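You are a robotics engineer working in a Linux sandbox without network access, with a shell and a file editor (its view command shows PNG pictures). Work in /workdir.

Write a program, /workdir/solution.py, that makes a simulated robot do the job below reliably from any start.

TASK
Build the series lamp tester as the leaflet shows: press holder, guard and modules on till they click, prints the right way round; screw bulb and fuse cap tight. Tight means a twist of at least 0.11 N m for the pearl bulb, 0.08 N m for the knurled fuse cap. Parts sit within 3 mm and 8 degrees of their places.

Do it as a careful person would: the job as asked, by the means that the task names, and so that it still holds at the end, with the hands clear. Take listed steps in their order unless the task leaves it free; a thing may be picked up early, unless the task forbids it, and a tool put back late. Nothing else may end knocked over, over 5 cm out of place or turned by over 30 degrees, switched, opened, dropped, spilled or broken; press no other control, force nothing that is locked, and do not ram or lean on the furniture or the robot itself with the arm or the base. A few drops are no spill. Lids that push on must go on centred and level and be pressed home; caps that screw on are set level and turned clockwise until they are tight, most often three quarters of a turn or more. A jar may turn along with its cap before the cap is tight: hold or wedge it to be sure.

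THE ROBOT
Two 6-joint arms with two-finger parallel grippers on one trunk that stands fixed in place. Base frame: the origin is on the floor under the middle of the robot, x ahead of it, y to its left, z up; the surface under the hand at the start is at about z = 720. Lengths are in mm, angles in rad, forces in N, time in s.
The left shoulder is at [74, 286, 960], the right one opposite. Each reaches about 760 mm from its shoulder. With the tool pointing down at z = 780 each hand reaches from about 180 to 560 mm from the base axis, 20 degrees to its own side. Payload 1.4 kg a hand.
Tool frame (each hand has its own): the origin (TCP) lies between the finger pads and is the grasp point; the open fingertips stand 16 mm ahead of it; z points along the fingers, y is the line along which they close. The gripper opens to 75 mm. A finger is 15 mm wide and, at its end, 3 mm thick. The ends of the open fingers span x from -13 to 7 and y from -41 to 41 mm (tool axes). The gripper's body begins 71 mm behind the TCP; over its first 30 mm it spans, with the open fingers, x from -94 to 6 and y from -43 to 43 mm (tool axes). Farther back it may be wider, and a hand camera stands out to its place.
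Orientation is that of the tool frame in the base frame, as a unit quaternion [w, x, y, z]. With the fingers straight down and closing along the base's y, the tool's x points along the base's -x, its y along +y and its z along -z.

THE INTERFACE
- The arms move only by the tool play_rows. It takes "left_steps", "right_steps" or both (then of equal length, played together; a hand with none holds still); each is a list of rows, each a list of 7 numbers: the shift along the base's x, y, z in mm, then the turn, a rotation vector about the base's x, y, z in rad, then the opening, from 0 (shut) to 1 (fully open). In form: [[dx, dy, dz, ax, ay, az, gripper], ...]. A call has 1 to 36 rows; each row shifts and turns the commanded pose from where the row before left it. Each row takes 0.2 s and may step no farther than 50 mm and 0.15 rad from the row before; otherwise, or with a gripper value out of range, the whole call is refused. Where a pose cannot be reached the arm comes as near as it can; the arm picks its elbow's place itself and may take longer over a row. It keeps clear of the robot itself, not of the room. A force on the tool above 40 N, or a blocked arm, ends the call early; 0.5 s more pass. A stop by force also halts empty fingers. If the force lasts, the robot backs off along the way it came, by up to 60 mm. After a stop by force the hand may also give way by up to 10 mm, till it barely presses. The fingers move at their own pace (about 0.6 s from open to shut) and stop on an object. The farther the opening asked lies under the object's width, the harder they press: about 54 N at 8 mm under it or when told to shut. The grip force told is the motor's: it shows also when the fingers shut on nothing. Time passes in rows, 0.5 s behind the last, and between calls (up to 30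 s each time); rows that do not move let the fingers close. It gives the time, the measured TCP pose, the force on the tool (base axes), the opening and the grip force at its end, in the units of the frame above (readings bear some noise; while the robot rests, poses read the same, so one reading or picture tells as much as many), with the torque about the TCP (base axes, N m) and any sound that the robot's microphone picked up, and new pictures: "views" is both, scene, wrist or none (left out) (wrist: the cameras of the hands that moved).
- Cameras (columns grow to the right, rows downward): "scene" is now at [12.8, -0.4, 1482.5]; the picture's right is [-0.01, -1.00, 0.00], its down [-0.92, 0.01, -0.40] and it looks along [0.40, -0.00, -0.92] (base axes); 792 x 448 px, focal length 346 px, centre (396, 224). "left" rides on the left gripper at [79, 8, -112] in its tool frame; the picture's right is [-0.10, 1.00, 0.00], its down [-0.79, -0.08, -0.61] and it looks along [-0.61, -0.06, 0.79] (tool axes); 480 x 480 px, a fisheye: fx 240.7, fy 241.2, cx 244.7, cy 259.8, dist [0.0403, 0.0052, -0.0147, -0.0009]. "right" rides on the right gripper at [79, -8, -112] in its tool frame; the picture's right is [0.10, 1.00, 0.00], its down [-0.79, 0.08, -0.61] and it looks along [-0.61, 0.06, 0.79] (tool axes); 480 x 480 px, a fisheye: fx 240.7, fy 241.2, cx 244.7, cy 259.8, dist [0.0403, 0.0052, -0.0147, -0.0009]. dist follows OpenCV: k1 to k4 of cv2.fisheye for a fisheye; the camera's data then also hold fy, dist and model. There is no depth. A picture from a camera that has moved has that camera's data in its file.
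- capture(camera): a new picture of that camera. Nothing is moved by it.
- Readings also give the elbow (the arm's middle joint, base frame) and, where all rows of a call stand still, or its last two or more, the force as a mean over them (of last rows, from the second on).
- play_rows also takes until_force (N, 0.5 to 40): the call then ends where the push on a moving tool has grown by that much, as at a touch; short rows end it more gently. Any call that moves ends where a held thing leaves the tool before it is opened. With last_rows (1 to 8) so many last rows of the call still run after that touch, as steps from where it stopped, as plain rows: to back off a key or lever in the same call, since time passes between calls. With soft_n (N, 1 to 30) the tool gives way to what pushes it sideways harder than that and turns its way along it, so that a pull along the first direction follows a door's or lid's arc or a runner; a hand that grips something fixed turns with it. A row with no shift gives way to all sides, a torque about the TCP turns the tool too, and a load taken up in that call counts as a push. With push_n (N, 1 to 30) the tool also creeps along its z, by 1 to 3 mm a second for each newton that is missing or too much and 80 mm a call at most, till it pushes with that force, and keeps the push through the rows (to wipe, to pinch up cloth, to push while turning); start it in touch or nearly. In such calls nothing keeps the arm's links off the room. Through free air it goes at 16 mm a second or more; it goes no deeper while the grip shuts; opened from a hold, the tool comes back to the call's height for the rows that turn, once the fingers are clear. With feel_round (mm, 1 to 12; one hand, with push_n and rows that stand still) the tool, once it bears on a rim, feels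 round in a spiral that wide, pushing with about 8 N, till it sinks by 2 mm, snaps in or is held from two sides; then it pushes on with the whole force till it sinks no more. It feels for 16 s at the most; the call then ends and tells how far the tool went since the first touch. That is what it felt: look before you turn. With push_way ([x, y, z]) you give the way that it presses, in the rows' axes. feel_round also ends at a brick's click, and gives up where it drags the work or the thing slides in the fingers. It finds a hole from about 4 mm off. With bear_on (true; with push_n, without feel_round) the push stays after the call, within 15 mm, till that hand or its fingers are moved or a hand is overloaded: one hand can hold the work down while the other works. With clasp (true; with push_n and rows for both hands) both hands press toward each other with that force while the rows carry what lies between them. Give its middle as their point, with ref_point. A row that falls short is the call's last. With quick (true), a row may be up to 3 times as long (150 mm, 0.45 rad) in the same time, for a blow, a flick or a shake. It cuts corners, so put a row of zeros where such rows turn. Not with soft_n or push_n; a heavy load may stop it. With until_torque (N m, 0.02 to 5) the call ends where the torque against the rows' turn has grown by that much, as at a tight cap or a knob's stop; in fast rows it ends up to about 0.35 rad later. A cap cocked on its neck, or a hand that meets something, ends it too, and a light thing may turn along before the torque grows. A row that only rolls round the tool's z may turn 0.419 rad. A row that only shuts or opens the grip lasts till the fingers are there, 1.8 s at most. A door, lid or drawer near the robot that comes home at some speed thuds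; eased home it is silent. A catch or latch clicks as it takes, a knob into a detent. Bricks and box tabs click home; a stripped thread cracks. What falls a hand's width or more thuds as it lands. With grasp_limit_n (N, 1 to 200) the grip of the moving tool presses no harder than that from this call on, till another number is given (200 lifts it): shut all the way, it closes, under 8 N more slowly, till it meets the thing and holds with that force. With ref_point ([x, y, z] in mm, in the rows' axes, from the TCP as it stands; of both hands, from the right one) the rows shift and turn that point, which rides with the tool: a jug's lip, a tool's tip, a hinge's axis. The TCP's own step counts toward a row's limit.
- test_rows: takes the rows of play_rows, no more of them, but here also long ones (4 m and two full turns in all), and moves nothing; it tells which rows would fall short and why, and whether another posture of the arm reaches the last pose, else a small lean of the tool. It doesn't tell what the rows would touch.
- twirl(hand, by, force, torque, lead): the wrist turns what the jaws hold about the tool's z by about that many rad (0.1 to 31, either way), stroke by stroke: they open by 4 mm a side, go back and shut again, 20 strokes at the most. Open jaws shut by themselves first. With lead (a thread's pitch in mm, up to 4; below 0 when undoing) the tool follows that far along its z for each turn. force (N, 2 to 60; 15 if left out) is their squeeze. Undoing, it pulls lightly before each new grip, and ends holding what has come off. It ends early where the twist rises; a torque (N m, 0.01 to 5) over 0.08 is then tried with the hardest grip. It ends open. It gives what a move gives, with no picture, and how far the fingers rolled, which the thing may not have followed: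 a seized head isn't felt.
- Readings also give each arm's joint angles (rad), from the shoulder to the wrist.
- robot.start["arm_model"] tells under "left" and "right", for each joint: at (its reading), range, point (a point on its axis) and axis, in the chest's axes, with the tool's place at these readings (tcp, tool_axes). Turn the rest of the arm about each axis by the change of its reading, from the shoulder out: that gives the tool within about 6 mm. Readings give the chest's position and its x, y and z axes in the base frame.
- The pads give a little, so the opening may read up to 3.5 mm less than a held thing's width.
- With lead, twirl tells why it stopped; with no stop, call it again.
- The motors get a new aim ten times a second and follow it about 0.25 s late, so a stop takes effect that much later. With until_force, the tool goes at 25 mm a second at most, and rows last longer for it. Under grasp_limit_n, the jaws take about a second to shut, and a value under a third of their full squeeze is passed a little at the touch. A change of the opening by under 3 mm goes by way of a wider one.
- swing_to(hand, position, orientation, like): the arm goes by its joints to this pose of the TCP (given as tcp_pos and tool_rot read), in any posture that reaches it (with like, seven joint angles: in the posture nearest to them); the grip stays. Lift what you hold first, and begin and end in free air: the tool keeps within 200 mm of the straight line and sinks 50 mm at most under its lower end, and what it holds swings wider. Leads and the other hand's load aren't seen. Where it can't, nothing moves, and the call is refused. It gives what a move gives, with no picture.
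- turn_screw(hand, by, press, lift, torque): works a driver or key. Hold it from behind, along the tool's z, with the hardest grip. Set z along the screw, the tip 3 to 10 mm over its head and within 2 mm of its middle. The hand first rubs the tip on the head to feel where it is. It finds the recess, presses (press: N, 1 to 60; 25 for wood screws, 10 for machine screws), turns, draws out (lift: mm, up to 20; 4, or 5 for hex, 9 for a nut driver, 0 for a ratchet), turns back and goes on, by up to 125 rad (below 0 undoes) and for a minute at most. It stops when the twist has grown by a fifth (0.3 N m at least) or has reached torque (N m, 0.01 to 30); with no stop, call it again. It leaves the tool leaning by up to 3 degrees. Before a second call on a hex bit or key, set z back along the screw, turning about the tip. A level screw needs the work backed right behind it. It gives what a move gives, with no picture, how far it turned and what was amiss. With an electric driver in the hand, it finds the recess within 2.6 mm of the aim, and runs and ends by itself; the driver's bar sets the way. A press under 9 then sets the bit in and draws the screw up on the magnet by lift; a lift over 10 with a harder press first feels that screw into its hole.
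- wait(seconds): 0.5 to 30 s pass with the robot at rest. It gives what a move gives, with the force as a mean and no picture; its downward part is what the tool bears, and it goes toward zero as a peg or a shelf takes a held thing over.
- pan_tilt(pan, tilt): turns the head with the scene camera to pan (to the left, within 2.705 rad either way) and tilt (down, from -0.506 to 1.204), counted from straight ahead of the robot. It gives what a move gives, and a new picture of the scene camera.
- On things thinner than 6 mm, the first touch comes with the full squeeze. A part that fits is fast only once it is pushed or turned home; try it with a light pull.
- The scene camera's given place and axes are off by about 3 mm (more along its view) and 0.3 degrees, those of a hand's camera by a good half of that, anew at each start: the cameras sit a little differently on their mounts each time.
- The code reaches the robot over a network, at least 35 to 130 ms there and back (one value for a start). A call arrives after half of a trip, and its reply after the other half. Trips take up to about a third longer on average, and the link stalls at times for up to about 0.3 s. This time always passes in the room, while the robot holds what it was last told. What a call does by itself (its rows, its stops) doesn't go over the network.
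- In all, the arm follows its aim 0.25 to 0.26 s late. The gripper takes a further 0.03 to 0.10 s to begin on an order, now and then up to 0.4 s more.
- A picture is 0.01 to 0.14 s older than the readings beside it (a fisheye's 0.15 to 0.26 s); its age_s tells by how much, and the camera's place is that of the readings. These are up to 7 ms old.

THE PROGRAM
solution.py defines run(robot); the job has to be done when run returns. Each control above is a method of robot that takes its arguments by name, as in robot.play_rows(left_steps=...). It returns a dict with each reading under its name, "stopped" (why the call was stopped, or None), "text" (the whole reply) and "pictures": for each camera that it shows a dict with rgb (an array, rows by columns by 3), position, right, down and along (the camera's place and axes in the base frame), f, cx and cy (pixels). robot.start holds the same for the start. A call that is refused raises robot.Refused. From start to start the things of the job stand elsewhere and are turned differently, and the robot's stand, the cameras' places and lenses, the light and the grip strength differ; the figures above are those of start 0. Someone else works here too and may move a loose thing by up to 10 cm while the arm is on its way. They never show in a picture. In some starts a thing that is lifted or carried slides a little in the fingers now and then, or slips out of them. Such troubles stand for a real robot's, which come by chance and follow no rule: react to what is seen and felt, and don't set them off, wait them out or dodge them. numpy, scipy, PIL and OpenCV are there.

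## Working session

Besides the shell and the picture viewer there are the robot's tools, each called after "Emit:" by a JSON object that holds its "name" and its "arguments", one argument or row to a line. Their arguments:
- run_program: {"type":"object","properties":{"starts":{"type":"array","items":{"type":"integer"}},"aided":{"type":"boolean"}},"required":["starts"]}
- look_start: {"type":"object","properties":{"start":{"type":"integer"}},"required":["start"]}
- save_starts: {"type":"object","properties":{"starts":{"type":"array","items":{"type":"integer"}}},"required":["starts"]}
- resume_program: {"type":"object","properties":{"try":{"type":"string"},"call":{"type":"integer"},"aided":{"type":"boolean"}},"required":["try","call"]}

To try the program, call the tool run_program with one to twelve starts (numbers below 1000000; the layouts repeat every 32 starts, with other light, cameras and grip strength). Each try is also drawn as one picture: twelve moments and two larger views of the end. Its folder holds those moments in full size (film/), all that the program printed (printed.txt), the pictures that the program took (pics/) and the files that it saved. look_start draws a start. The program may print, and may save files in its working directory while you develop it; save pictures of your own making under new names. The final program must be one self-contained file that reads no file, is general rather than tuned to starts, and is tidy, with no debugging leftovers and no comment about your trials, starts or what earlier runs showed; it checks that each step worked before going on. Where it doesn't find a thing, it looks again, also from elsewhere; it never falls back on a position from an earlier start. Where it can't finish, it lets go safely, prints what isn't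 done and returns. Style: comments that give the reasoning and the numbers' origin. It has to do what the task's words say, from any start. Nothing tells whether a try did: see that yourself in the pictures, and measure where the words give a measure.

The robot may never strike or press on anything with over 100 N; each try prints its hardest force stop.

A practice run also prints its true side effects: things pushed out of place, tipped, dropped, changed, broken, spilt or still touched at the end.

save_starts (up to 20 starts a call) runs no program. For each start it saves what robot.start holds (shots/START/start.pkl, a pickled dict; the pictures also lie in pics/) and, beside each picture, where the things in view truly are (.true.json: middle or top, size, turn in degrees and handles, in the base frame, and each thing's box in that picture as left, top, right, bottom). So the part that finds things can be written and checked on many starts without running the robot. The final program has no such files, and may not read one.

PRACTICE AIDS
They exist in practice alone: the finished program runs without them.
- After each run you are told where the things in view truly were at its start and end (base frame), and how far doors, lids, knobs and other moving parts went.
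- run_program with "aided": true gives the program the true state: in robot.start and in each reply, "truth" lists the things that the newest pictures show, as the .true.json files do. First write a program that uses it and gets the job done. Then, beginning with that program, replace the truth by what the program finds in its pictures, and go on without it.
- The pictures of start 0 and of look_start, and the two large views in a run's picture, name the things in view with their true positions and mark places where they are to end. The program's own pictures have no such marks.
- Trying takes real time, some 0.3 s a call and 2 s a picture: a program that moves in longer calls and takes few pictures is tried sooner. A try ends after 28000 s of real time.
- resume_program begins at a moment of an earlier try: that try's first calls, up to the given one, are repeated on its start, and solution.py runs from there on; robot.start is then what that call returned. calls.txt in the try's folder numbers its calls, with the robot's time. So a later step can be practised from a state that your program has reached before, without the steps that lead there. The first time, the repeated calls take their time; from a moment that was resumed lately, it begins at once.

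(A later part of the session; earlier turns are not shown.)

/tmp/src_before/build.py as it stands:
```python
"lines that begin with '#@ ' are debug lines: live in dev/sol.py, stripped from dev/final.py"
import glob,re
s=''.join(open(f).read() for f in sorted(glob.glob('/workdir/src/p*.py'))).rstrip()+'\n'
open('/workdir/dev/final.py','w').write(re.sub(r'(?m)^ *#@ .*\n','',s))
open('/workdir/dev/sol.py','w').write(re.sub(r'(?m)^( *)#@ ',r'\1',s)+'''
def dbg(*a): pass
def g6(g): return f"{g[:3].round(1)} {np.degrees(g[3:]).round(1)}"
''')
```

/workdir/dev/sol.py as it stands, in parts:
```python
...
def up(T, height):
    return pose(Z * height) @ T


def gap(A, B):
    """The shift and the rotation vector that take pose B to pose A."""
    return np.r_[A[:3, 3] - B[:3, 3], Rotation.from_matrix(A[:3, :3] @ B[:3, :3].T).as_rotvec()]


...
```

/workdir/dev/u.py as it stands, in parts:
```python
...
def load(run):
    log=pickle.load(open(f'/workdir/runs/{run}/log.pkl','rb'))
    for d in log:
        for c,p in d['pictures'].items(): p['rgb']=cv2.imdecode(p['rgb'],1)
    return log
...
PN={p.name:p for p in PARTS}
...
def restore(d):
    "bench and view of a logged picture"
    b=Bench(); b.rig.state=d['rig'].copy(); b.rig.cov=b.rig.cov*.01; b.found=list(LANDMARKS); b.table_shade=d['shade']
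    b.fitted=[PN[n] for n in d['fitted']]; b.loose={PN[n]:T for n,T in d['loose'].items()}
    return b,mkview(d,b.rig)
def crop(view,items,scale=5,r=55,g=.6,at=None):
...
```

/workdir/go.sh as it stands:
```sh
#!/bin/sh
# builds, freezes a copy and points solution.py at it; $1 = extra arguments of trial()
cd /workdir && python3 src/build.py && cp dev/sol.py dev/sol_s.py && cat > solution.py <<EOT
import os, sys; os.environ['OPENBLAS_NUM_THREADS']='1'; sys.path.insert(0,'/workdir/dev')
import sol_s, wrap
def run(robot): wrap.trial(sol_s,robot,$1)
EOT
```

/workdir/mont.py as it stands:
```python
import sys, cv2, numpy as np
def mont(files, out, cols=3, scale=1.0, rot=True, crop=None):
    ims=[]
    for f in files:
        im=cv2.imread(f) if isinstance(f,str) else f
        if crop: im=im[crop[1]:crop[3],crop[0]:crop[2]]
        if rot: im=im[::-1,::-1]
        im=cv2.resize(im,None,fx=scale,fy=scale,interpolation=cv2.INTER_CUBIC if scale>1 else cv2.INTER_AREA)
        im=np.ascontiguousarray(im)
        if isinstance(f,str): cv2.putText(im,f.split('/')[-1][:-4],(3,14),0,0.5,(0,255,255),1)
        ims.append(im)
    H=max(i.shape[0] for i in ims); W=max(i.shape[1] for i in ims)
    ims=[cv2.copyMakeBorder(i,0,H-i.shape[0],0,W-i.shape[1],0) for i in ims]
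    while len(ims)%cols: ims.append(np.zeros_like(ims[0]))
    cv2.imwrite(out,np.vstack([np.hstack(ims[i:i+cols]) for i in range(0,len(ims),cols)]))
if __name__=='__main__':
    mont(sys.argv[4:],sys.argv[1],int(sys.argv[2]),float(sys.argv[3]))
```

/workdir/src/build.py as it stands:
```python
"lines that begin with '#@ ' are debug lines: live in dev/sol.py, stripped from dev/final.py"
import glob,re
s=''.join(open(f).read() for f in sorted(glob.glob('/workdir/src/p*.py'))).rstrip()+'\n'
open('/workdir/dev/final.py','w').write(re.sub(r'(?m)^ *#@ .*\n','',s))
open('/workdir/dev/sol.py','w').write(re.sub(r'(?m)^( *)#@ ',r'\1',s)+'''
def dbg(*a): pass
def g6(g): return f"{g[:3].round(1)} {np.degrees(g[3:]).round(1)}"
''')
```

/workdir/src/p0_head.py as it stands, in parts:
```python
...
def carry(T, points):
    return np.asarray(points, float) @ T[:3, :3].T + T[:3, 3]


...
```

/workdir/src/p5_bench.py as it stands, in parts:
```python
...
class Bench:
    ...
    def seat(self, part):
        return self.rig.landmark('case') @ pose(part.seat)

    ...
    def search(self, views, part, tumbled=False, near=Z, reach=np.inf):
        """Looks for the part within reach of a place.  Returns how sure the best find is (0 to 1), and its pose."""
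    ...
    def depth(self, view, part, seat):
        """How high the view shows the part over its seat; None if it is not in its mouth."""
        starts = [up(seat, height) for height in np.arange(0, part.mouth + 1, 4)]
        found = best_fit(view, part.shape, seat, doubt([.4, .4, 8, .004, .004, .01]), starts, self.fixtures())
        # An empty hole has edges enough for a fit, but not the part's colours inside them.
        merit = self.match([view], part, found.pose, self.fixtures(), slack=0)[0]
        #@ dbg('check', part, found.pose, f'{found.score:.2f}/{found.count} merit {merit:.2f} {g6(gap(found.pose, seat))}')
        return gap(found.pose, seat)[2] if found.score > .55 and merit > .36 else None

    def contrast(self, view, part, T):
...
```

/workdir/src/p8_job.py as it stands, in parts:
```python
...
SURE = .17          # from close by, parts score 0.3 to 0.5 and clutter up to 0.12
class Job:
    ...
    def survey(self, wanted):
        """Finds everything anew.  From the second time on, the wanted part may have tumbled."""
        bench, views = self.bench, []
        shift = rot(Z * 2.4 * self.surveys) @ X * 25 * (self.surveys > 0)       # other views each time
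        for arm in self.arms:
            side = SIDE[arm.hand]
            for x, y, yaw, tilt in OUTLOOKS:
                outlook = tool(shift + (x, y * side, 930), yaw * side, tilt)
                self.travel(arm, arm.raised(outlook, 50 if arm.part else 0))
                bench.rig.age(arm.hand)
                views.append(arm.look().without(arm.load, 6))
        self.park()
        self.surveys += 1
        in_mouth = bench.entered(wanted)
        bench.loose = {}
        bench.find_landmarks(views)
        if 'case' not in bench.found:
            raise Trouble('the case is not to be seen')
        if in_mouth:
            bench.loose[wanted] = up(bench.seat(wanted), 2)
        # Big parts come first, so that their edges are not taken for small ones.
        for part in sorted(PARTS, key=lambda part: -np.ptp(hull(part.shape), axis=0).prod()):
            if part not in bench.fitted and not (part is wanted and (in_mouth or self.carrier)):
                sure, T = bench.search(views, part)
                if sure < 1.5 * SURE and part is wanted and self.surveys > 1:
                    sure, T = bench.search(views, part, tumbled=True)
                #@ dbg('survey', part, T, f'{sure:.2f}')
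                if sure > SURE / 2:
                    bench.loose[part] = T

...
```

```bash
cd /workdir && python3 - <<'EOF'
def sub(path,a,b):
    s=open(path).read(); assert s.count(a)==1,(path,a,s.count(a)); open(path,'w').write(s.replace(a,b))
sub('src/p5_bench.py',"        return gap(found.pose, seat)[2] if found.score > .55 and merit > .36 else None\n",
"        return gap(found.pose, seat)[2] if found.score * merit > .24 else None       # parts give over 0.3, holes under 0.2\n")
sub('src/p8_job.py','''                    sure, T = bench.search(views, part, tumbled=True)
''','''                    sure, T = bench.search(views, part, tumbled=True)
                    if sure < SURE and self.surveys % 2:        # it may be in its mouth after all
                        sure, T = SURE, up(bench.seat(part), 2)
''')
EOF
python3 src/build.py; cd dev; export OPENBLAS_NUM_THREADS=1; timeout 570 python3 c6.py
```

```text
0 [515.0, 0.0] R48@340,-300 R24 | R18 | R6 | R18 | R18/R24x1.8 | L11 | L18/L24x1.8 | L24 29s
1 [465.0, -100.0] R0 | R0 | R0 | R0 | R0/R6x1.8 | L18 | L18/R18x1.8 | L29 26s
2 [465.0, 50.0] R24 | R11 | R6 | R6 | R6/R18x1.8 | L0 | L0/L6x1.8 | L18 17s
3 [465.0, 0.0] R18 | R6 | R0 | R0 | R0/R11x1.8 | L0 | L6/L11x1.8 | L18 19s
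4 [465.0, 0.0] R18 | R6 | R0 | R0 | R24/R11x1.8 | L0 | L6/L11x1.8 | L18 22s
5 [465.0, -50.0] R6 | R0 | R0 | R0 | R0/R6x1.8 | L6 | L24/L18x1.8 | L24 19s
6 [515.0, 0.0] R24 | R18 | R6 | R18 | R18/R24x1.8 | L11 | L18/L24x1.8 | L24 19s
7 [515.0, 0.0] R24(0.05) | R18 | R6 | R18 | R18/R24x1.8 | L11 | L24/L24x1.8 | L24 18s
8 [465.0, -150.0] R0 | R0 | R0 | R0 | R18/R0x1.8 | L24 | L29/R11x1.8 | L36 21s
9 [615.0, -200.0] R36 | R36 | R18 | R29 | R29/R36x1.6 | R42 | R29/R42x1.6 | R54 16s
10 [515.0, 0.0] R24 | R18 | R6 | R18 | R18/R24x1.8 | L11 | L18/L24x1.8 | L24 21s
11 [565.0, 0.0] R30>29(0.08) | R24 | R18 | R29 | R29/R36x1.8 | L24 | L30>29/L29x1.3 | L36 17s
12 [465.0, -50.0] R6 | R0 | R0 | R0 | R0/R6x1.8 | L6 | L11/L18x1.8 | L24 22s
13 [515.0, -100.0] R30>29@340,-120 R18 | R6 | R0 | R6 | R6/R11x1.8 | L29 | R42/R24x1.6 | L36 22s
14 [465.0, 0.0] R0@320,-80 R18 | R6 | R0 | R0 | L29/R11x1.8 | L0 | L6/L11x1.8 | L18 26s
15 [565.0, -50.0] R0@340,-300 R29 | R24 | R11 | - | R24/R29x1.6 | L29 | L29/L42x1.6 | L36 20s
16 [465.0, -100.0] R0 | R0 | R0 | R0 | R18/R6x1.8 | L18 | L30>29/R18x1.8 | L29 23s
17 [465.0, 0.0] R18 | R6 | R0 | R0 | L29/R11x1.8 | L0 | L6/L11x1.8 | L18 25s
18 [515.0, 0.0] R24 | R18 | R6 | R18 | R18/R24x1.8 | L11 | L18/L24x1.8 | L24 25s
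19 [465.0, 50.0] R0@320,0 L11 | R11 | R6 | R6 | L24/R18x1.8 | L0 | L0/L6x1.8 | L18 28s
20 [465.0, 0.0] R29(0.09) | R6 | R0 | R0 | R0/R11x1.8 | L0 | L6/L11x1.8 | L18 23s
21 [465.0, 50.0] R36 | R11 | R6 | R6 | R11/R18x1.8 | L0 | L0/L6x1.8 | L18 18s
22 no case
23 [465.0, -50.0] R6 | R0 | R0 | R0 | R0/R6x1.8 | L6 | L11/L18x1.8 | L24 22s
24 [465.0, 0.0] R11(0.10) | R6 | R0 | R0 | R0/R11x1.8 | L0 | L6/L11x1.8 | L18 24s
25 [465.0, -50.0] R6 | R0 | R0 | R0 | R0/R6x1.8 | L6 | L18/L18x1.8 | L24 26s
26 [465.0, 50.0] R24 | R11 | R6 | R6 | R29/R18x1.8 | L0 | L29/L6x1.8 | L18 22s
27 [515.0, -100.0] R18 | R6 | R0 | R6 | R42/R11x1.8 | L29 | R42/R24x1.6 | L36 19s
28 [515.0, 0.0] R24 | R18 | R6 | - | R18/R24x1.8 | L11 | L18/L24x1.8 | L24 19s
29 [515.0, -50.0] R18 | R11 | R0 | R6 | R29/R18x1.8 | L24 | L29/L29x1.6 | L29 20s
30 [465.0, -50.0] R29 | R0 | R0 | R0 | R0/R6x1.8 | L6 | L11/L18x1.8 | L24 22s
31 [465.0, 50.0] R24 | R11 | R6 | R6 | R6/R18x1.8 | L0 | L0/L6x1.8 | L18 22s
```

```bash
cd /workdir && ./go.sh && cat solution.py && free -m
```

```text
import os, sys; os.environ['OPENBLAS_NUM_THREADS']='1'; sys.path.insert(0,'/workdir/dev')
import sol_s, wrap
def run(robot): wrap.trial(sol_s,robot,)
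               total        used        free      shared  buff/cache   available
Mem:            3987         341        3523          13         342        3645
Swap:              0           0           0
```

Emit:
{"name": "run_program", "arguments": {
  "starts": [32,41,45,59,43,46,51,34],
  "aided": true
}}

```text
start 32: the program ran to its end; ended at 1054 s after 398 calls; force stops 0; side effects: none; picture: runs/018_start32/film.png
truly, at the start (base frame, mm): voltmeter middle [668.0, -50.0, 737.0], turned 41.0 degrees; switch module middle [572.0, -214.0, 754.0], turned -93.0 degrees; outlet module middle [478.0, -294.0, 751.0], turned -93.0 degrees; knurled fuse cap middle [437.0, -143.0, 731.0], turned 81.0 degrees; lamp holder middle [423.0, 413.0, 773.0], turned -97.0 degrees; pearl bulb middle [459.0, 196.0, 757.0], turned -4.0 degrees; bulb guard middle [508.0, 363.0, 794.0], turned -97.0 degrees; tester case middle [515.0, 0.0, 750.0], turned -90.0 degrees; module pad middle [525.0, -256.0, 728.0], turned -93.0 degrees
truly, at the end (base frame, mm): voltmeter middle [545.0, -22.0, 765.0], turned -89.0 degrees; switch module middle [482.0, 2.0, 766.0], turned -90.0 degrees; outlet module middle [482.0, -66.0, 764.0], turned -90.0 degrees; knurled fuse cap middle [548.0, -88.0, 785.0], turned 72.0 degrees; lamp holder middle [527.0, 68.0, 781.0], turned 90.0 degrees; pearl bulb middle [527.0, 68.0, 823.0], turned 103.0 degrees; bulb guard middle [527.0, 68.0, 826.0], turned 148.0 degrees; lamp parts pad middle [463.0, 368.0, 732.0], turned -97.0 degrees; module pad middle [524.0, -256.0, 728.0], turned -93.0 degrees
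fitted 8

start 41: the program ran to its end; ended at 860 s after 263 calls; force stops 0; side effects: none; picture: runs/018_start41/film.png
truly, at the start (base frame, mm): voltmeter middle [659.0, -484.0, 753.0], turned -100.0 degrees; switch module middle [669.0, -404.0, 754.0], turned -100.0 degrees; outlet module middle [565.0, -472.0, 751.0], turned -100.0 degrees; knurled fuse cap middle [465.0, -342.0, 731.0], turned -28.0 degrees; lamp holder middle [464.0, 194.0, 773.0], turned -78.0 degrees; pearl bulb middle [382.0, -142.0, 757.0], turned 79.0 degrees; bulb guard middle [561.0, 174.0, 794.0], turned -78.0 degrees; lamp parts pad middle [517.0, 165.0, 732.0], turned -78.0 degrees; tester case middle [615.0, -200.0, 750.0], turned -90.0 degrees
truly, at the end (base frame, mm): beige fuse middle [568.0, -381.0, 739.0], turned -100.0 degrees; voltmeter middle [645.0, -222.0, 765.0], turned -89.0 degrees; switch module middle [582.0, -198.0, 766.0], turned -90.0 degrees; outlet module middle [647.0, -451.0, 751.0], turned -95.0 degrees; knurled fuse cap middle [465.0, -342.0, 731.0], turned -28.0 degrees; lamp holder middle [464.0, 194.0, 773.0], turned -78.0 degrees; pearl bulb middle [382.0, -142.0, 757.0], turned 79.0 degrees; bulb guard middle [561.0, 174.0, 794.0], turned -78.0 degrees; module pad middle [616.0, -440.0, 728.0], turned -100.0 degrees; lamp parts pad middle [517.0, 165.0, 732.0], turned -78.0 degrees; tester case middle [615.0, -200.0, 750.0], turned -90.0 degrees
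fitted 2

start 45: the program ran to its end; ended at 1333 s after 496 calls; force stops 0; side effects: none; picture: runs/018_start45/film.png
truly, at the start (base frame, mm): beige fuse middle [471.0, -276.0, 739.0], turned -96.0 degrees; voltmeter middle [643.0, -130.0, 737.0], turned 93.0 degrees; switch module middle [573.0, -291.0, 754.0], turned -96.0 degrees; outlet module middle [475.0, -367.0, 751.0], turned -96.0 degrees; knurled fuse cap middle [378.0, -248.0, 731.0], turned -19.0 degrees; lamp holder middle [477.0, 253.0, 773.0], turned -73.0 degrees; pearl bulb middle [645.0, -47.0, 757.0], turned -175.0 degrees; bulb guard middle [574.0, 242.0, 794.0], turned -73.0 degrees; module pad middle [524.0, -331.0, 728.0], turned -96.0 degrees; lamp parts pad middle [531.0, 228.0, 732.0], turned -73.0 degrees; tester case middle [515.0, -100.0, 750.0], turned -90.0 degrees
truly, at the end (base frame, mm): voltmeter middle [545.0, -122.0, 765.0], turned -90.0 degrees; switch module middle [482.0, -98.0, 766.0], turned -90.0 degrees; outlet module middle [482.0, -166.0, 764.0], turned -90.0 degrees; knurled fuse cap middle [548.0, -188.0, 785.0], turned -45.0 degrees; lamp holder middle [527.0, -32.0, 781.0], turned 15.0 degrees; pearl bulb middle [527.0, -32.0, 823.0], turned 10.0 degrees; bulb guard middle [527.0, -32.0, 826.0], turned -160.0 degrees; module pad middle [524.0, -331.0, 728.0], turned -96.0 degrees; lamp parts pad middle [531.0, 228.0, 732.0], turned -73.0 degrees; tester case middle [515.0, -100.0, 750.0], turned -90.0 degrees
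fitted 8

start 59: the program ran to its end; ended at 960 s after 336 calls; force stops 0; side effects: none; picture: runs/018_start59/film.png
truly, at the start (base frame, mm): beige fuse middle [464.0, -280.0, 739.0], turned -96.0 degrees; voltmeter middle [367.0, -241.0, 737.0], turned 5.0 degrees; switch module middle [566.0, -296.0, 754.0], turned -96.0 degrees; outlet module middle [467.0, -371.0, 751.0], turned -96.0 degrees; knurled fuse cap middle [664.0, -136.0, 731.0], turned 113.0 degrees; lamp holder middle [411.0, 315.0, 773.0], turned -106.0 degrees; pearl bulb middle [645.0, -11.0, 757.0], turned 63.0 degrees; bulb guard middle [486.0, 251.0, 794.0], turned -106.0 degrees; lamp parts pad middle [443.0, 264.0, 732.0], turned -106.0 degrees; module pad middle [516.0, -336.0, 728.0], turned -96.0 degrees
truly, at the end (base frame, mm): voltmeter middle [545.0, -122.0, 765.0], turned -90.0 degrees; switch module middle [482.0, -98.0, 766.0], turned -90.0 degrees; outlet module middle [482.0, -166.0, 765.0], turned -90.0 degrees; knurled fuse cap middle [553.0, -189.0, 790.0], turned 110.0 degrees; lamp holder middle [411.0, 315.0, 773.0], turned -106.0 degrees; pearl bulb middle [645.0, -11.0, 757.0], turned 63.0 degrees; bulb guard middle [486.0, 251.0, 794.0], turned -106.0 degrees; lamp parts pad middle [443.0, 264.0, 732.0], turned -106.0 degrees; module pad middle [516.0, -336.0, 728.0], turned -96.0 degrees; tester case middle [515.0, -100.0, 750.0], turned -90.0 degrees
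fitted 4

start 43: the program ran to its end; ended at 1294 s after 446 calls; force stops 0; side effects: none; picture: runs/018_start43/film.png
truly, at the start (base frame, mm): voltmeter middle [414.0, -238.0, 737.0], turned 18.0 degrees; switch module middle [600.0, -184.0, 754.0], turned -90.0 degrees; outlet module middle [510.0, -270.0, 751.0], turned -90.0 degrees; knurled fuse cap middle [458.0, 55.0, 731.0], turned -134.0 degrees; lamp holder middle [531.0, 386.0, 773.0], turned -91.0 degrees; pearl bulb middle [424.0, 352.0, 757.0], turned -167.0 degrees; bulb guard middle [621.0, 345.0, 794.0], turned -91.0 degrees; tester case middle [565.0, 0.0, 750.0], turned -90.0 degrees; module pad middle [555.0, -230.0, 728.0], turned -90.0 degrees; lamp parts pad middle [576.0, 345.0, 732.0], turned -91.0 degrees
truly, at the end (base frame, mm): voltmeter middle [595.0, -22.0, 765.0], turned -90.0 degrees; switch module middle [532.0, 2.0, 766.0], turned -90.0 degrees; outlet module middle [532.0, -66.0, 764.0], turned -91.0 degrees; knurled fuse cap middle [598.0, -88.0, 785.0], turned -113.0 degrees; lamp holder middle [582.0, 63.0, 791.0], turned 176.0 degrees; pearl bulb middle [424.0, 352.0, 757.0], turned -167.0 degrees; bulb guard middle [621.0, 345.0, 794.0], turned -91.0 degrees; lamp parts pad middle [576.0, 345.0, 732.0], turned -91.0 degrees; module pad middle [554.0, -230.0, 728.0], turned -89.0 degrees
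fitted 5

start 46: the program ran to its end; ended at 969 s after 358 calls; force stops 0; side effects: none; picture: runs/018_start46/film.png
truly, at the start (base frame, mm): voltmeter middle [327.0, -81.0, 737.0], turned 69.0 degrees; switch module middle [487.0, -193.0, 754.0], turned -93.0 degrees; outlet module middle [393.0, -273.0, 751.0], turned -93.0 degrees; knurled fuse cap middle [578.0, 36.0, 731.0], turned 86.0 degrees; lamp holder middle [324.0, 439.0, 773.0], turned -94.0 degrees; pearl bulb middle [340.0, 210.0, 757.0], turned 160.0 degrees; bulb guard middle [411.0, 393.0, 794.0], turned -94.0 degrees; module pad middle [440.0, -236.0, 728.0], turned -93.0 degrees; tester case middle [465.0, 0.0, 750.0], turned -90.0 degrees; lamp parts pad middle [366.0, 396.0, 732.0], turned -94.0 degrees
truly, at the end (base frame, mm): beige fuse middle [498.0, -88.0, 774.0], turned 72.0 degrees; voltmeter middle [495.0, -22.0, 765.0], turned -90.0 degrees; switch module middle [432.0, 2.0, 766.0], turned -90.0 degrees; outlet module middle [432.0, -66.0, 764.0], turned 90.0 degrees; knurled fuse cap middle [578.0, 36.0, 731.0], turned 86.0 degrees; lamp holder middle [324.0, 439.0, 773.0], turned -94.0 degrees; pearl bulb middle [340.0, 210.0, 757.0], turned 160.0 degrees; bulb guard middle [411.0, 393.0, 794.0], turned -94.0 degrees; lamp parts pad middle [366.0, 396.0, 732.0], turned -94.0 degrees; module pad middle [440.0, -236.0, 728.0], turned -93.0 degrees
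fitted 4

start 51: the program ran to its end; ended at 1084 s after 421 calls; force stops 0; side effects: none; picture: runs/018_start51/film.png
truly, at the start (base frame, mm): voltmeter middle [317.0, -114.0, 737.0], turned 81.0 degrees; switch module middle [533.0, -177.0, 754.0], turned -112.0 degrees; outlet module middle [418.0, -222.0, 751.0], turned -112.0 degrees; knurled fuse cap middle [570.0, 98.0, 731.0], turned 36.0 degrees; lamp holder middle [410.0, 457.0, 773.0], turned -84.0 degrees; pearl bulb middle [436.0, 284.0, 757.0], turned -120.0 degrees; bulb guard middle [503.0, 426.0, 794.0], turned -84.0 degrees; module pad middle [475.0, -202.0, 728.0], turned -112.0 degrees; tester case middle [465.0, 50.0, 750.0], turned -90.0 degrees; lamp parts pad middle [458.0, 421.0, 732.0], turned -84.0 degrees
truly, at the end (base frame, mm): voltmeter middle [495.0, 28.0, 765.0], turned -90.0 degrees; switch module middle [432.0, 52.0, 766.0], turned -90.0 degrees; outlet module middle [432.0, -16.0, 764.0], turned -90.0 degrees; knurled fuse cap middle [498.0, -38.0, 785.0], turned 42.0 degrees; lamp holder middle [477.0, 118.0, 781.0], turned -8.0 degrees; pearl bulb middle [477.0, 118.0, 823.0], turned -120.0 degrees; bulb guard middle [477.0, 118.0, 826.0], turned -117.0 degrees; lamp parts pad middle [458.0, 421.0, 732.0], turned -84.0 degrees; module pad middle [474.0, -202.0, 728.0], turned -112.0 degrees
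fitted 8

start 34: the program ran to its end; ended at 1421 s after 506 calls; force stops 0; side effects: none; picture: runs/018_start34/film.png
truly, at the start (base frame, mm): beige fuse middle [379.0, -138.0, 739.0], turned -84.0 degrees; voltmeter middle [496.0, -210.0, 753.0], turned -84.0 degrees; switch module middle [482.0, -131.0, 754.0], turned -84.0 degrees; outlet module middle [402.0, -226.0, 751.0], turned -84.0 degrees; knurled fuse cap middle [336.0, -44.0, 731.0], turned -116.0 degrees; lamp holder middle [367.0, 423.0, 773.0], turned -70.0 degrees; pearl bulb middle [354.0, 233.0, 757.0], turned -175.0 degrees; bulb guard middle [465.0, 416.0, 794.0], turned -70.0 degrees; module pad middle [442.0, -181.0, 728.0], turned -84.0 degrees; tester case middle [465.0, 50.0, 750.0], turned -90.0 degrees; lamp parts pad middle [423.0, 401.0, 732.0], turned -70.0 degrees
truly, at the end (base frame, mm): voltmeter middle [495.0, 28.0, 765.0], turned -90.0 degrees; switch module middle [432.0, 52.0, 766.0], turned -90.0 degrees; outlet module middle [432.0, -16.0, 764.0], turned -90.0 degrees; knurled fuse cap middle [498.0, -38.0, 785.0], turned 54.0 degrees; lamp holder middle [477.0, 118.0, 781.0], turned 75.0 degrees; pearl bulb middle [477.0, 118.0, 823.0], turned 36.0 degrees; bulb guard middle [477.0, 118.0, 826.0], turned -54.0 degrees; lamp parts pad middle [423.0, 401.0, 732.0], turned -70.0 degrees; module pad middle [442.0, -181.0, 728.0], turned -84.0 degrees
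fitted 8
```

```bash
cd /workdir; for s in 32 41 45 59 43 46 51 34; do echo "== $s"; grep -E "again|DONE|Error|not done" runs/018_start$s/dbg.txt | cut -c1-120 | uniq -c; done; echo; sed -n '/the switch is fitted/,$p' runs/018_start41/dbg.txt | cut -c1-190 | grep -v survey | head -50
```

```text
== 32
      1 DONE 8 sim 1054.0 wall 1662 cpu 166
== 41
      1 the outlet is not between the fingers; looking again
      1 the outlet slipped out of the fingers; looking again
      2 the outlet is not between the fingers; looking again
      1 the outlet is not in its mouth; looking again
      1 the outlet is not between the fingers; looking again
      2 the outlet is not where it was; looking again
      1 not done: outlet, fuse, fuse cap, lamp holder, bulb, guard
      1 DONE 2 sim 859.8 wall 3181 cpu 1934
== 45
      1 the case is not where it was; looking again
      1 a pose is out of reach; looking again
      1 the lamp holder slipped out of the fingers; looking again
      1 DONE 8 sim 1332.8 wall 2019 cpu 239
== 59
      1 the fuse cap is not in its mouth; looking again
      2 the fuse cap is not where it was; looking again
      1 a pose is out of reach; looking again
      1 the fuse cap is not in its mouth; looking again
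      3 the fuse cap is not where it was; looking again
      1 not done: fuse cap, lamp holder, bulb, guard
      1 DONE 4 sim 959.6 wall 1792 cpu 478
== 43
      1 the fuse cap is not where it was; looking again
      1 the lamp holder is not between the fingers; looking again
      1 the lamp holder is not in its mouth; looking again
      1 the lamp holder is not where it was; looking again
      1 the lamp holder is not in its mouth; looking again
      1 no grip gets the lamp holder home from where it is; looking again
      1 the lamp holder is not in its mouth; looking again
      1 no grip gets the lamp holder home from where it is; looking again
      1 the lamp holder is not in its mouth; looking again
      1 not done: lamp holder, bulb, guard
      1 DONE 5 sim 1293.8 wall 2955 cpu 1293
== 46
      8 the fuse cap is not between the fingers; looking again
      1 not done: fuse cap, lamp holder, bulb, guard
      1 DONE 4 sim 969.3 wall 1606 cpu 302
== 51
      1 DONE 8 sim 1084.0 wall 1703 cpu 183
== 34
      3 the lamp holder is not between the fingers; looking again
      1 the case is not where it was; looking again
      2 the lamp holder is not between the fingers; looking again
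      1 DONE 8 sim 1421.4 wall 2144 cpu 310

the switch is fitted
84 t219 close outlet 0.37 reach 40 | err [-0.6 -0.8  1.8] yaw 180 tilt 0/0
87 t225 at outlet 0.12/207 moved [ 2.3 -1.2  2.4] [-0.1  0.   0.5] arm off [-1.4  0.5  0. ] [-0.1 -0.3 -0.4] | err [-80.3 -23.    4.3] yaw 175 tilt 0/0
the outlet is not between the fingers; looking again
108 t298 close outlet 0.26 reach 40 | err [-29.  226.6  43.5] yaw 11 tilt 82/0
111 t317 at outlet 0.57/207 moved [-0.5 -0.9  4.5] [ 0.8 -0.  -1.5] arm off [2.7 2.  0.8] [-0.7 -0.8  1.7] | err [-29.5 225.7  48. ] yaw 15 tilt 82/0
114 t323 width  right 48.7 tilt 26 
   [115 fetch] stopped in row 2 (right hand): the held thing left the tool; the commanded pose is now the measured one ['stopped in row 2 (right hand): the held thing left the tool; the comm
the outlet slipped out of the fingers; looking again
137 t398 close outlet 0.22 reach 40 | err [-29.9 227.3  48.2] yaw -150 tilt 97/0
140 t415 at outlet 0.42/191 moved [ 1.2 -0.8 -3.2] [-0.3  0.4  1.7] arm off [-1.7  1.1  2.4] [ 0.4 -0.3 -1.6] | err [-28.8 226.5  45. ] yaw -148 tilt 97/0
the outlet is not between the fingers; looking again
162 t489 close outlet 0.23 reach 40 | err [-30.6 228.1  45.1] yaw -171 tilt 82/0
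165 t503 at outlet 0.39/201 moved [0.  0.2 1.7] [ 0.2 -0.   1.2] arm off [0.4 0.2 1.6] [-0.1 -0.5 -0.9] | err [-30.5 228.2  46.8] yaw -169 tilt 82/0
the outlet is not between the fingers; looking again
187 t577 check outlet 0.35/113 merit 0.17 [ 0.2  0.4 20.2] [-0.  0. -0.] | true [  65. -185.  -12.] yaw -5 tilt 0
the outlet is not in its mouth; looking again
211 t652 close outlet 0.24 reach 40 | err [-30.4 228.3  45.5] yaw -172 tilt 82/0
214 t664 at outlet 0.46/201 moved [ 0.9 -0.7  1.3] [0.2 0.1 2.2] arm off [0.3 0.9 2. ] [-0.1 -0.6 -2.1] | err [-29.5 227.7  46.8] yaw -168 tilt 82/0
the outlet is not between the fingers; looking again
236 t739 close outlet 0.10 reach 40 | err [-295.7  314.5    5.6] yaw 86 tilt 82/0
236 t739 close outlet 0.29 reach 140 | err [-287.   408.8    5.2] yaw -27 tilt 75/0
239 t766 close outlet 0.00 reach 40 | true [  65. -185.  -12.] yaw -5 tilt 0
239 t766 close outlet 0.13 reach 140 | err [-381.8  316.1    5.8] yaw 93 tilt 80/0
the outlet is not where it was; looking again
262 t848 close outlet 0.10 reach 40 | err [-275.7  320.6    7. ] yaw -57 tilt 87/0
262 t848 close outlet 0.10 reach 140 | err [-275.7  320.6    7. ] yaw -57 tilt 87/0
the outlet is not where it was; looking again
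not done: outlet, fuse, fuse cap, lamp holder, bulb, guard
DONE 2 sim 859.8 wall 3181 cpu 1934
```

```bash
cd /workdir && grep "survey outlet" runs/018_start41/dbg.txt | cut -c1-150; echo; echo == 59; sed -n '/the fuse is fitted/,$p' runs/018_start59/dbg.txt | cut -c1-170 | grep -v -E "survey (guard|lamp|bulb)" | head -48; echo == 46;  sed -n '/the fuse is fitted/,$p' runs/018_start46/dbg.txt | cut -c1-190 | grep -v -E "survey" | head -12
```

```text
20 t39 survey outlet 0.26 | err [1.2 0.1 0. ] yaw 180 tilt 0/0
106 t263 survey outlet 0.17 | err [-21.6 226.   44.4] yaw 9 tilt 82/0
135 t362 survey outlet 0.22 | err [-20.9 225.3  44.5] yaw 6 tilt 82/0
160 t454 survey outlet 0.23 | err [-20.4 229.   43.1] yaw 5 tilt 82/0
185 t542 survey outlet 0.17 | err [-65. 185.  14.] yaw 5 tilt 0/0
208 t617 survey outlet 0.23 | err [-21.9 229.   44. ] yaw 2 tilt 75/0
234 t704 survey outlet 0.21 | err [-272.7  295.     5.4] yaw 158 tilt 83/0
259 t813 survey outlet 0.24 | err [-271.7  293.6    5.8] yaw 162 tilt 82/0

== 59
the fuse is fitted
166 t400 close fuse cap 0.41 reach 40 | err [-0.3  0.6 -0.5] yaw 159 tilt 0/0
171 t407 at fuse cap 0.77/75 moved [-0.4  0.3  0.3] [0. 0. 0.] arm off [-0.8  0.5 -1.4] [0.2 0.3 0.2] | err [-0.7  0.8 -0.2] yaw 159 tilt 0/0
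172 t408 width  right 20.6 tilt 36 
173 t410 to  True [ 547. -198.  774.] [0. 0. 1.] 
175 t415 in hand  0.69/49 [-0.8  1.   0.3] [-0.1 -0.1 -0. ] 
175 t415 offset fuse cap [ 0.1  4.8 39.5] [ 0.3 -0.1  0.7] | true [ 0.  5. 40.] yaw -158 tilt 0
181 t430 in hand  0.69/49 [-0.  -0.  -0.1] [-0.  -0.1 -0. ] 
181 t430 offset fuse cap [ 0.4 -1.  17.8] [ 0.1 -0.  -0.2] | true [ 1. -1. 18.] yaw -158 tilt 1
182 t432 went  [2.4 0.4 7.3] [ 0.  -0.6 -0. ] 
182 t432 went  [2.4 0.4 7.3] [ 0.  -0.6 -0. ] 
187 t438 check fuse cap 0.35/40 merit 0.36 [-0.1  0.1 -2.7] [ 0. -0. -0.] | true [ 5. -1.  1.] yaw -160 tilt 15
the fuse cap is not in its mouth; looking again
206 t477 survey fuse cap 0.19 | err [-170.1  417.7  -20.1] yaw 17 tilt 90/15
208 t511 close fuse cap 0.09 reach 40 | err [-170.   423.3  -30.2] yaw 162 tilt 0/15
208 t511 close fuse cap 0.09 reach 140 | err [-170.   423.3  -30.2] yaw 162 tilt 0/15
the fuse cap is not where it was; looking again
226 t549 survey fuse cap 0.18 | err [-17.2 151.5   5.9] yaw -5 tilt 90/15
228 t584 close fuse cap 0.08 reach 40 | err [-65.6 146.7   5.6] yaw 35 tilt 75/15
228 t584 close fuse cap 0.13 reach 140 | err [-85.4 103.8   8. ] yaw -120 tilt 91/15
the fuse cap is not where it was; looking again
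248 t631 survey fuse cap 0.21 | err [-5.  -1.7  5.6] yaw -161 tilt 90/15
a pose is out of reach; looking again
269 t720 check fuse cap 0.50/32 merit 0.29 [-0.1  0.  -1.1] [ 0. -0.  0.] | true [ 5. -1.  1.] yaw -160 tilt 15
the fuse cap is not in its mouth; looking again
289 t759 survey fuse cap 0.20 | err [ 6.5 -2.3 17.5] yaw -18 tilt 180/15
291 t794 close fuse cap 0.08 reach 40 | err [21.1  0.9  6.9] yaw -117 tilt 90/15
291 t794 close fuse cap 0.10 reach 140 | err [-7.4 82.8  2.6] yaw -21 tilt 90/15
the fuse cap is not where it was; looking again
311 t838 survey fuse cap 0.21 | err [-33.  168.1   4.8] yaw 44 tilt 80/15
313 t873 close fuse cap 0.13 reach 40 | err [-39.2 147.3   5.9] yaw 105 tilt 90/15
313 t873 close fuse cap 0.14 reach 140 | err [-28.   80.1   4.6] yaw 136 tilt 90/15
the fuse cap is not where it was; looking again
333 t918 survey fuse cap 0.24 | err [ 6.7 -1.3 -4. ] yaw 162 tilt 0/15
335 t954 close fuse cap 0.09 reach 40 | err [ 17.1 -29.7 -55.3] yaw 163 tilt 0/15
335 t954 close fuse cap 0.09 reach 140 | err [ 17.1 -29.7 -55.3] yaw 163 tilt 0/15
the fuse cap is not where it was; looking again
not done: fuse cap, lamp holder, bulb, guard
DONE 4 sim 959.6 wall 1792 cpu 478
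== 46
the fuse is fitted
191 t480 close fuse cap 0.21 reach 40 | err [ 1.4 -0.8 -0.6] yaw -177 tilt 0/0
194 t486 at fuse cap 0.00/0 moved [0. 0. 0.] [0. 0. 0.] arm off [-1.8 -0.9 -2.1] [-0.1  0.3 -0.1] | err [ 1.4 -0.8 -0.6] yaw -177 tilt 0/0
the fuse cap is not between the fingers; looking again
214 t550 close fuse cap 0.26 reach 40 | err [ 1.1 -1.3 -0.3] yaw -177 tilt 0/0
217 t556 at fuse cap 0.00/0 moved [0. 0. 0.] [0. 0. 0.] arm off [ 2.6 -0.4 -0.8] [-0.2 -0.2  0.1] | err [ 1.1 -1.3 -0.3] yaw -177 tilt 0/0
the fuse cap is not between the fingers; looking again
237 t622 close fuse cap 0.27 reach 40 | err [ 0.  -0.7 -0.4] yaw -177 tilt 0/0
240 t628 at fuse cap 0.00/0 moved [0. 0. 0.] [0. 0. 0.] arm off [-3.9  1.5 -4.9] [0.2 0.4 0.1] | err [ 0.  -0.7 -0.4] yaw -177 tilt 0/0
the fuse cap is not between the fingers; looking again
261 t690 close fuse cap 0.26 reach 40 | err [ 0.7 -0.8 -0.6] yaw -176 tilt 0/0
264 t695 at fuse cap 0.00/0 moved [0. 0. 0.] [0. 0. 0.] arm off [ 2.2 -0.2 -0.9] [0.  0.1 0.3] | err [ 0.7 -0.8 -0.6] yaw -176 tilt 0/0
```

```bash
cd /workdir && echo == 43; sed -n '/the fuse is fitted/,$p' runs/018_start43/dbg.txt | cut -c1-180 | grep -v -E "survey (guard|bulb)|stroke" | head -70; echo == 34;  sed -n '/the fuse cap is fitted/,/the lamp holder is fitted/p' runs/018_start34/dbg.txt | cut -c1-190 | grep -v -E "survey" | head -50
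```

```text
== 43
the fuse is fitted
154 t360 close fuse cap 0.16 reach 40 | err [-1.1  1.5 -0. ] yaw 42 tilt 0/0
154 t360 close fuse cap 0.16 reach 140 | err [-1.1  1.5 -0. ] yaw 42 tilt 0/0
the fuse cap is not where it was; looking again
173 t400 survey lamp holder 0.36 | err [0.4 0.3 1.3] yaw -2 tilt 1/0
173 t400 survey fuse cap 0.27 | err [ 1.2 -0.2 -0.1] yaw 43 tilt 0/0
175 t431 close fuse cap 0.20 reach 40 | err [0.7 0.8 0.5] yaw 43 tilt 0/0
178 t440 at fuse cap 0.64/75 moved [-0.4  1.1 -0. ] [ 0.1 -0.  -0. ] arm off [-0.6 -1.7 -0.3] [-0.2  0.   0.1] | err [0.3 1.9 0.4] yaw 42 tilt 0/0
179 t442 width  right 20.4 tilt 30 
180 t443 to  True [595. -77. 774.] [0. 0. 1.] 
182 t448 in hand  0.69/49 [ 0.  -1.6 -0.8] [ 0. -0.  0.] 
182 t448 offset fuse cap [-0.7 -0.7 38.1] [ 0.  -0.5  0.3] | true [-1.  0. 39.] yaw -29 tilt 1
187 t459 in hand  0.69/49 [-0. -0. -0.] [-0. -0.  0.] 
187 t459 offset fuse cap [ 0.2 -0.7 16.8] [-0.2  0.2 -0.3] | true [ 0. -1. 18.] yaw -30 tilt 1
188 t461 went  [0.2 0.5 8. ] [ 0.3 -0.1  0.1] 
188 t461 went  [0.2 0.5 8. ] [ 0.3 -0.1  0.1] 
193 t467 check fuse cap 0.82/38 merit 0.67 [ 0.1 -0.3  3.8] [ 0.  0. -0.] | true [0. 0. 5.] yaw -29 tilt 0
195 t472 check fuse cap 0.89/38 merit 0.69 [ 0.1 -0.   4.3] [-0. -0. -0.] | true [0. 0. 5.] yaw -29 tilt 0
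197 t476 width  right 21.1 tilt 30 
201 t489 width  right 20.7 tilt 30 
205 t501 width  right 21.0 tilt 30 
209 t514 width  right 20.8 tilt 30 
213 t526 width  right 21.5 tilt 30 
217 t538 width  right 20.8 tilt 30 
221 t551 width  right 21.3 tilt 30 
225 t566 width  right 20.7 tilt 30 
229 t579 width  right 21.1 tilt 30 
233 t592 width  right 20.4 tilt 31 
237 t604 width  right 21.0 tilt 30 
241 t616 width  right 20.6 tilt 30 
245 t629 width  right 20.9 tilt 30 
249 t642 width  right 20.7 tilt 30 
253 t654 width  right 21.2 tilt 30 
   [254 screw] stopped in row 7 (right hand): the torque grew by the amount asked; the commanded pose is now the measured one ['stopped in row 7 (right hand): the torque grew by th
257 t660 check fuse cap 0.79/38 merit 0.73 [ 0.  -0.1 -0.8] [ 0.  0. -0.] | true [0. 0. 0.] yaw -23 tilt 0
the fuse cap is fitted
260 t673 close lamp holder 0.30 reach 40 | err [ 4.4 -2.8  1.1] yaw 0 tilt 1/0
263 t686 at lamp holder 0.44/219 moved [ 0.8 -0.1 -4.6] [-0.  -0.1  0. ] arm off [-1.1  0.2  5.9] [ 0.1  0.1 -0.2] | err [ 5.2 -3.  -3.5] yaw 0 tilt 1/0
the lamp holder is not between the fingers; looking again
282 t724 survey lamp holder 0.41 | err [ 0.1 -0.1  0.7] yaw -1 tilt 1/0
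284 t750 close lamp holder 0.34 reach 40 | err [0.6 3.6 1.2] yaw -1 tilt 0/0
287 t761 at lamp holder 0.62/217 moved [ 4.4  0.1 -5.9] [ 0.1  0.4 -0.1] arm off [-4.7  0.1  7. ] [-0.  -0.6  0.1] | err [ 5.   3.7 -4.8] yaw -1 tilt 1/0
289 t766 width  left 39.4 tilt 24 
290 t767 to  True [572.  78. 752.] [0. 0. 1.] 
292 t774 in hand  0.58/184 [2.3 1.4 1.2] [ 0.1 -2.2  0. ] 
292 t774 offset lamp holder [-2.2  1.9 37. ] [ 0.2 -1.8  0.5] | true [-12.   5.  43.] yaw -88 tilt 1
299 t790 in hand  0.87/127 [-9.7  3.6  5.7] [-0.3  2.   0. ] 
299 t790 offset lamp holder [-12.    0.4  20.5] [ 0.2  2.1 -0. ] | true [-10.   3.  20.] yaw -89 tilt 3
303 t798 in hand  0.83/190 [-0.2  0.2  0.3] [-0.1 -0.  -0. ] 
303 t798 offset lamp holder [ 0.2 -0.7 18. ] [-1.  -0.  -0.1] | true [ 0.  2. 22.] yaw -89 tilt 1
308 t812 in hand  0.87/193 [ 0.1 -0.   0.3] [-0.2 -0.3 -0. ] 
308 t812 offset lamp holder [-1.8 -0.4 17.1] [-0.2  0.1 -0.1] | true [-1.  2. 20.] yaw -89 tilt 2
313 t825 in hand  0.85/192 [-0.1  0.1  0.1] [ 0. -0. -0.] 
313 t825 offset lamp holder [-2.   1.1 17.8] [0.1 0.4 0.2] | true [-1.  3. 21.] yaw -88 tilt 2
318 t838 in hand  0.83/187 [-0.3  0.2  0.1] [ 0.2  0.2 -0. ] 
318 t838 offset lamp holder [ 0.   1.1 19.8] [0.3 0.2 0. ] | true [ 1.  3. 23.] yaw -89 tilt 2
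319 t840 went  [-0.1  0.4 13.3] [ 0.2 -0.1  0. ] 
319 t840 went  [-0.1  0.4 13.3] [ 0.2 -0.1  0. ] 
321 t843 push  8 False 812.5 
322 t845 push  14 False 810.6 
323 t847 push  20 False 809.1 
328 t854 check lamp holder 0.45/137 merit 0.42 [-0.9 -1.3 16.2] [ 0.3 -0.2 -0. ] | true [ 5. -5.  0.] yaw -94 tilt 17
the lamp holder is not in its mouth; looking again
346 t892 survey lamp holder 0.15 | err [-2.8 -3.3 78.7] yaw -87 tilt 180/17
348 t927 close lamp holder 0.11 reach 40 | err [-17.5  -2.8  77. ] yaw -87 tilt 179/17
348 t927 close lamp holder 0.11 reach 140 | err [-17.5  -2.8  77. ] yaw -87 tilt 179/17
the lamp holder is not where it was; looking again
366 t980 survey lamp holder 0.17 | err [-5.  5.  2.] yaw 94 tilt 0/17
368 t1016 check lamp holder 0.46/136 merit 0.36 [-0.4 -0.2  9.6] [ 0.1 -0.1 -0. ] | true [ 5. -5.  0.] yaw -94 tilt 17
the lamp holder is not in its mouth; looking again
== 34
the fuse cap is fitted
227 t634 close lamp holder 0.27 reach 40 | err [ 1.  -1.7  0.2] yaw -22 tilt 1/0
230 t644 at lamp holder 0.39/203 moved [ 2.2 -0.6 -1.5] [-0.2  0.   0. ] arm off [-4.2 -0.3 -0.2] [-0.2  0.4 -0.1] | err [ 3.2 -2.3 -1.3] yaw -22 tilt 1/0
the lamp holder is not between the fingers; looking again
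250 t707 close lamp holder 0.40 reach 40 | err [-2.8  3.9 -1.8] yaw -19 tilt 1/0
253 t719 at lamp holder 0.22/231 moved [-2.4 -1.3  2.4] [-0.5 -0.5  0.1] arm off [ 1.9  1.4 -4.3] [0.5 0.7 0. ] | err [-5.2  2.5  0.6] yaw -18 tilt 1/0
the lamp holder is not between the fingers; looking again
273 t780 close lamp holder 0.43 reach 40 | err [-2.1  6.8 -1.7] yaw -20 tilt 0/0
276 t791 at lamp holder 0.22/223 moved [ 2.1 -0.6 -1. ] [ 0.3  0.1 -0. ] arm off [-3.3  1.1  2.3] [-0.7  0.1  0.3] | err [ 0.   6.2 -2.7] yaw -20 tilt 0/0
the lamp holder is not between the fingers; looking again
296 t852 close lamp holder 0.32 reach 40 | err [ 5.5 -0.  -1.6] yaw -18 tilt 1/0
299 t858 at lamp holder 0.68/216 moved [ 0.4 -1.  -0.9] [ 0.3  0.3 -0. ] arm off [-2.3  1.1 -0.3] [-0.4 -0.1  0.1] | err [ 5.9 -1.  -2.5] yaw -18 tilt 1/0
301 t864 width  left 38.6 tilt 1 
302 t865 to  True [482. 108. 752.] [0. 0. 1.] 
the case is not where it was; looking again
325 t937 in hand  0.78/160 [-2.4  2.3  0.5] [-0.5 -1.5  0. ] 
333 t953 close lamp holder 0.49 reach 40 | err [4.9 9.6 2.9] yaw -166 tilt 1/0
336 t967 at lamp holder 0.18/223 moved [-0.6 -0.3 -1. ] [ 0.4 -0.  -0.1] arm off [-0.5  2.3  1.8] [-0.1  0.   0.1] | err [4.3 9.3 1.9] yaw -166 tilt 1/0
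the lamp holder is not between the fingers; looking again
358 t1030 close lamp holder 0.28 reach 40 | err [-0.4 -1.1  1.9] yaw -168 tilt 1/0
361 t1040 at lamp holder 0.34/226 moved [-0.4 -0.8  0.5] [ 0.   0.2 -0. ] arm off [0.7 0.8 2.2] [ 0.1 -0.1 -0. ] | err [-0.8 -1.9  2.3] yaw -168 tilt 1/0
the lamp holder is not between the fingers; looking again
381 t1098 close lamp holder 0.43 reach 40 | err [-0.2  1.8  2.1] yaw -168 tilt 1/0
384 t1105 at lamp holder 0.80/227 moved [ 0.4  0.5 -0.9] [-0.   0.8 -0.1] arm off [-1.1 -1.1  2.3] [-0.2 -0.8  0.1] | err [0.1 2.3 1.1] yaw -168 tilt 2/0
386 t1109 width  left 38.3 tilt 2 
387 t1110 to  True [483. 109. 752.] [0. 0. 1.] 
389 t1116 in hand  0.76/115 [-2.2  3.4 -1.1] [ 0.1 -0.6  0. ] 
389 t1116 offset lamp holder [-8.4 -1.  38.2] [-0.  -0.1  0.2] | true [-9.  0. 40.] yaw 165 tilt 0
395 t1130 in hand  0.82/159 [-0.3 -0.4  0.1] [-0.2  0.5  0. ] 
395 t1130 offset lamp holder [ 0.1  0.6 21. ] [-0.1  0.6 -0.1] | true [ 0.  3. 23.] yaw 165 tilt 0
396 t1131 went  [ 1.2 -0.6 14.5] [ 0.2 -0.4 -0.2] 
397 t1134 went  [ 1.4 -0.2 14.4] [ 0.1 -0.5  0. ] 
398 t1135 in hand  0.81/159 [-0.1 -0.1 -0.1] [-0.   0.3  0. ] 
398 t1135 STUCK lamp holder [ 1.8  0.1 14.7] [ 0.1 -0.1  0.1] | true [ 1.  2. 17.] yaw 165 tilt 1
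404 t1150 in hand  0.66/155 [-0.1 -0.9 -0.1] [-1.   0.1  0. ] 
404 t1150 offset lamp holder [ 0.6 -0.  21.2] [-1.   0.1  0. ] | true [ 0.  2. 20.] yaw 165 tilt 1
405 t1151 went  [ 1.  -0.  17.5] [-0.  -0.5 -0.3] 
406 t1154 went  [ 1.   0.2 17.7] [-0.1 -0.8  0. ] 
407 t1155 in hand  0.66/151 [-0.2 -0.1 -0.3] [-0.1  0.1  0. ] 
407 t1155 STUCK lamp holder [ 1.9  0.8 17.6] [-0.2 -0.8  0.1] | true [ 1.  2. 16.] yaw 165 tilt 2
413 t1170 in hand  0.68/149 [ 0.  -0.1 -0.3] [ 0.1 -0.1  0. ] 
413 t1170 offset lamp holder [-1.1 -1.2 20.4] [-0.1 -0.1 -0.1] | true [-2. -1. 19.] yaw 165 tilt 1
414 t1171 went  [ 0.4 -0.9  7.1] [ 0.1 -0.2 -0.1] 
414 t1171 went  [ 0.4 -0.9  7.1] [ 0.1 -0.2 -0.1] 
   [416 press_home] None ['heard: snap']
416 t1174 push  8 True 804.9 
420 t1180 check lamp holder 0.74/124 merit 0.65 [ 0.2 -0.4 -2.3] [0.1 0.1 0. ] | true [0. 0. 0.] yaw 165 tilt 0
the lamp holder is fitted
```

```bash
cd /workdir/dev && cat > t.py <<'EOF'
from u import *
ims=[]
for run,ks in (('018_start34',(227,230,250,253,273,276,333,336)),('018_start43',(260,263,284,287))):
    log=load(run); p=PN['lamp holder']
    for k in ks:
        d=log[k]; b,v=restore(d); e=log[k+1]; T=e['loose'].get('lamp holder')
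        ims.append(crop(v,[(p.shape,T)],2,115,at=carry(T,p.middle)))
mont(ims,'/workdir/v/a.png',4,1)
EOF
export OPENBLAS_NUM_THREADS=1; timeout 400 python3 t.py
```

```text
(no output)
```

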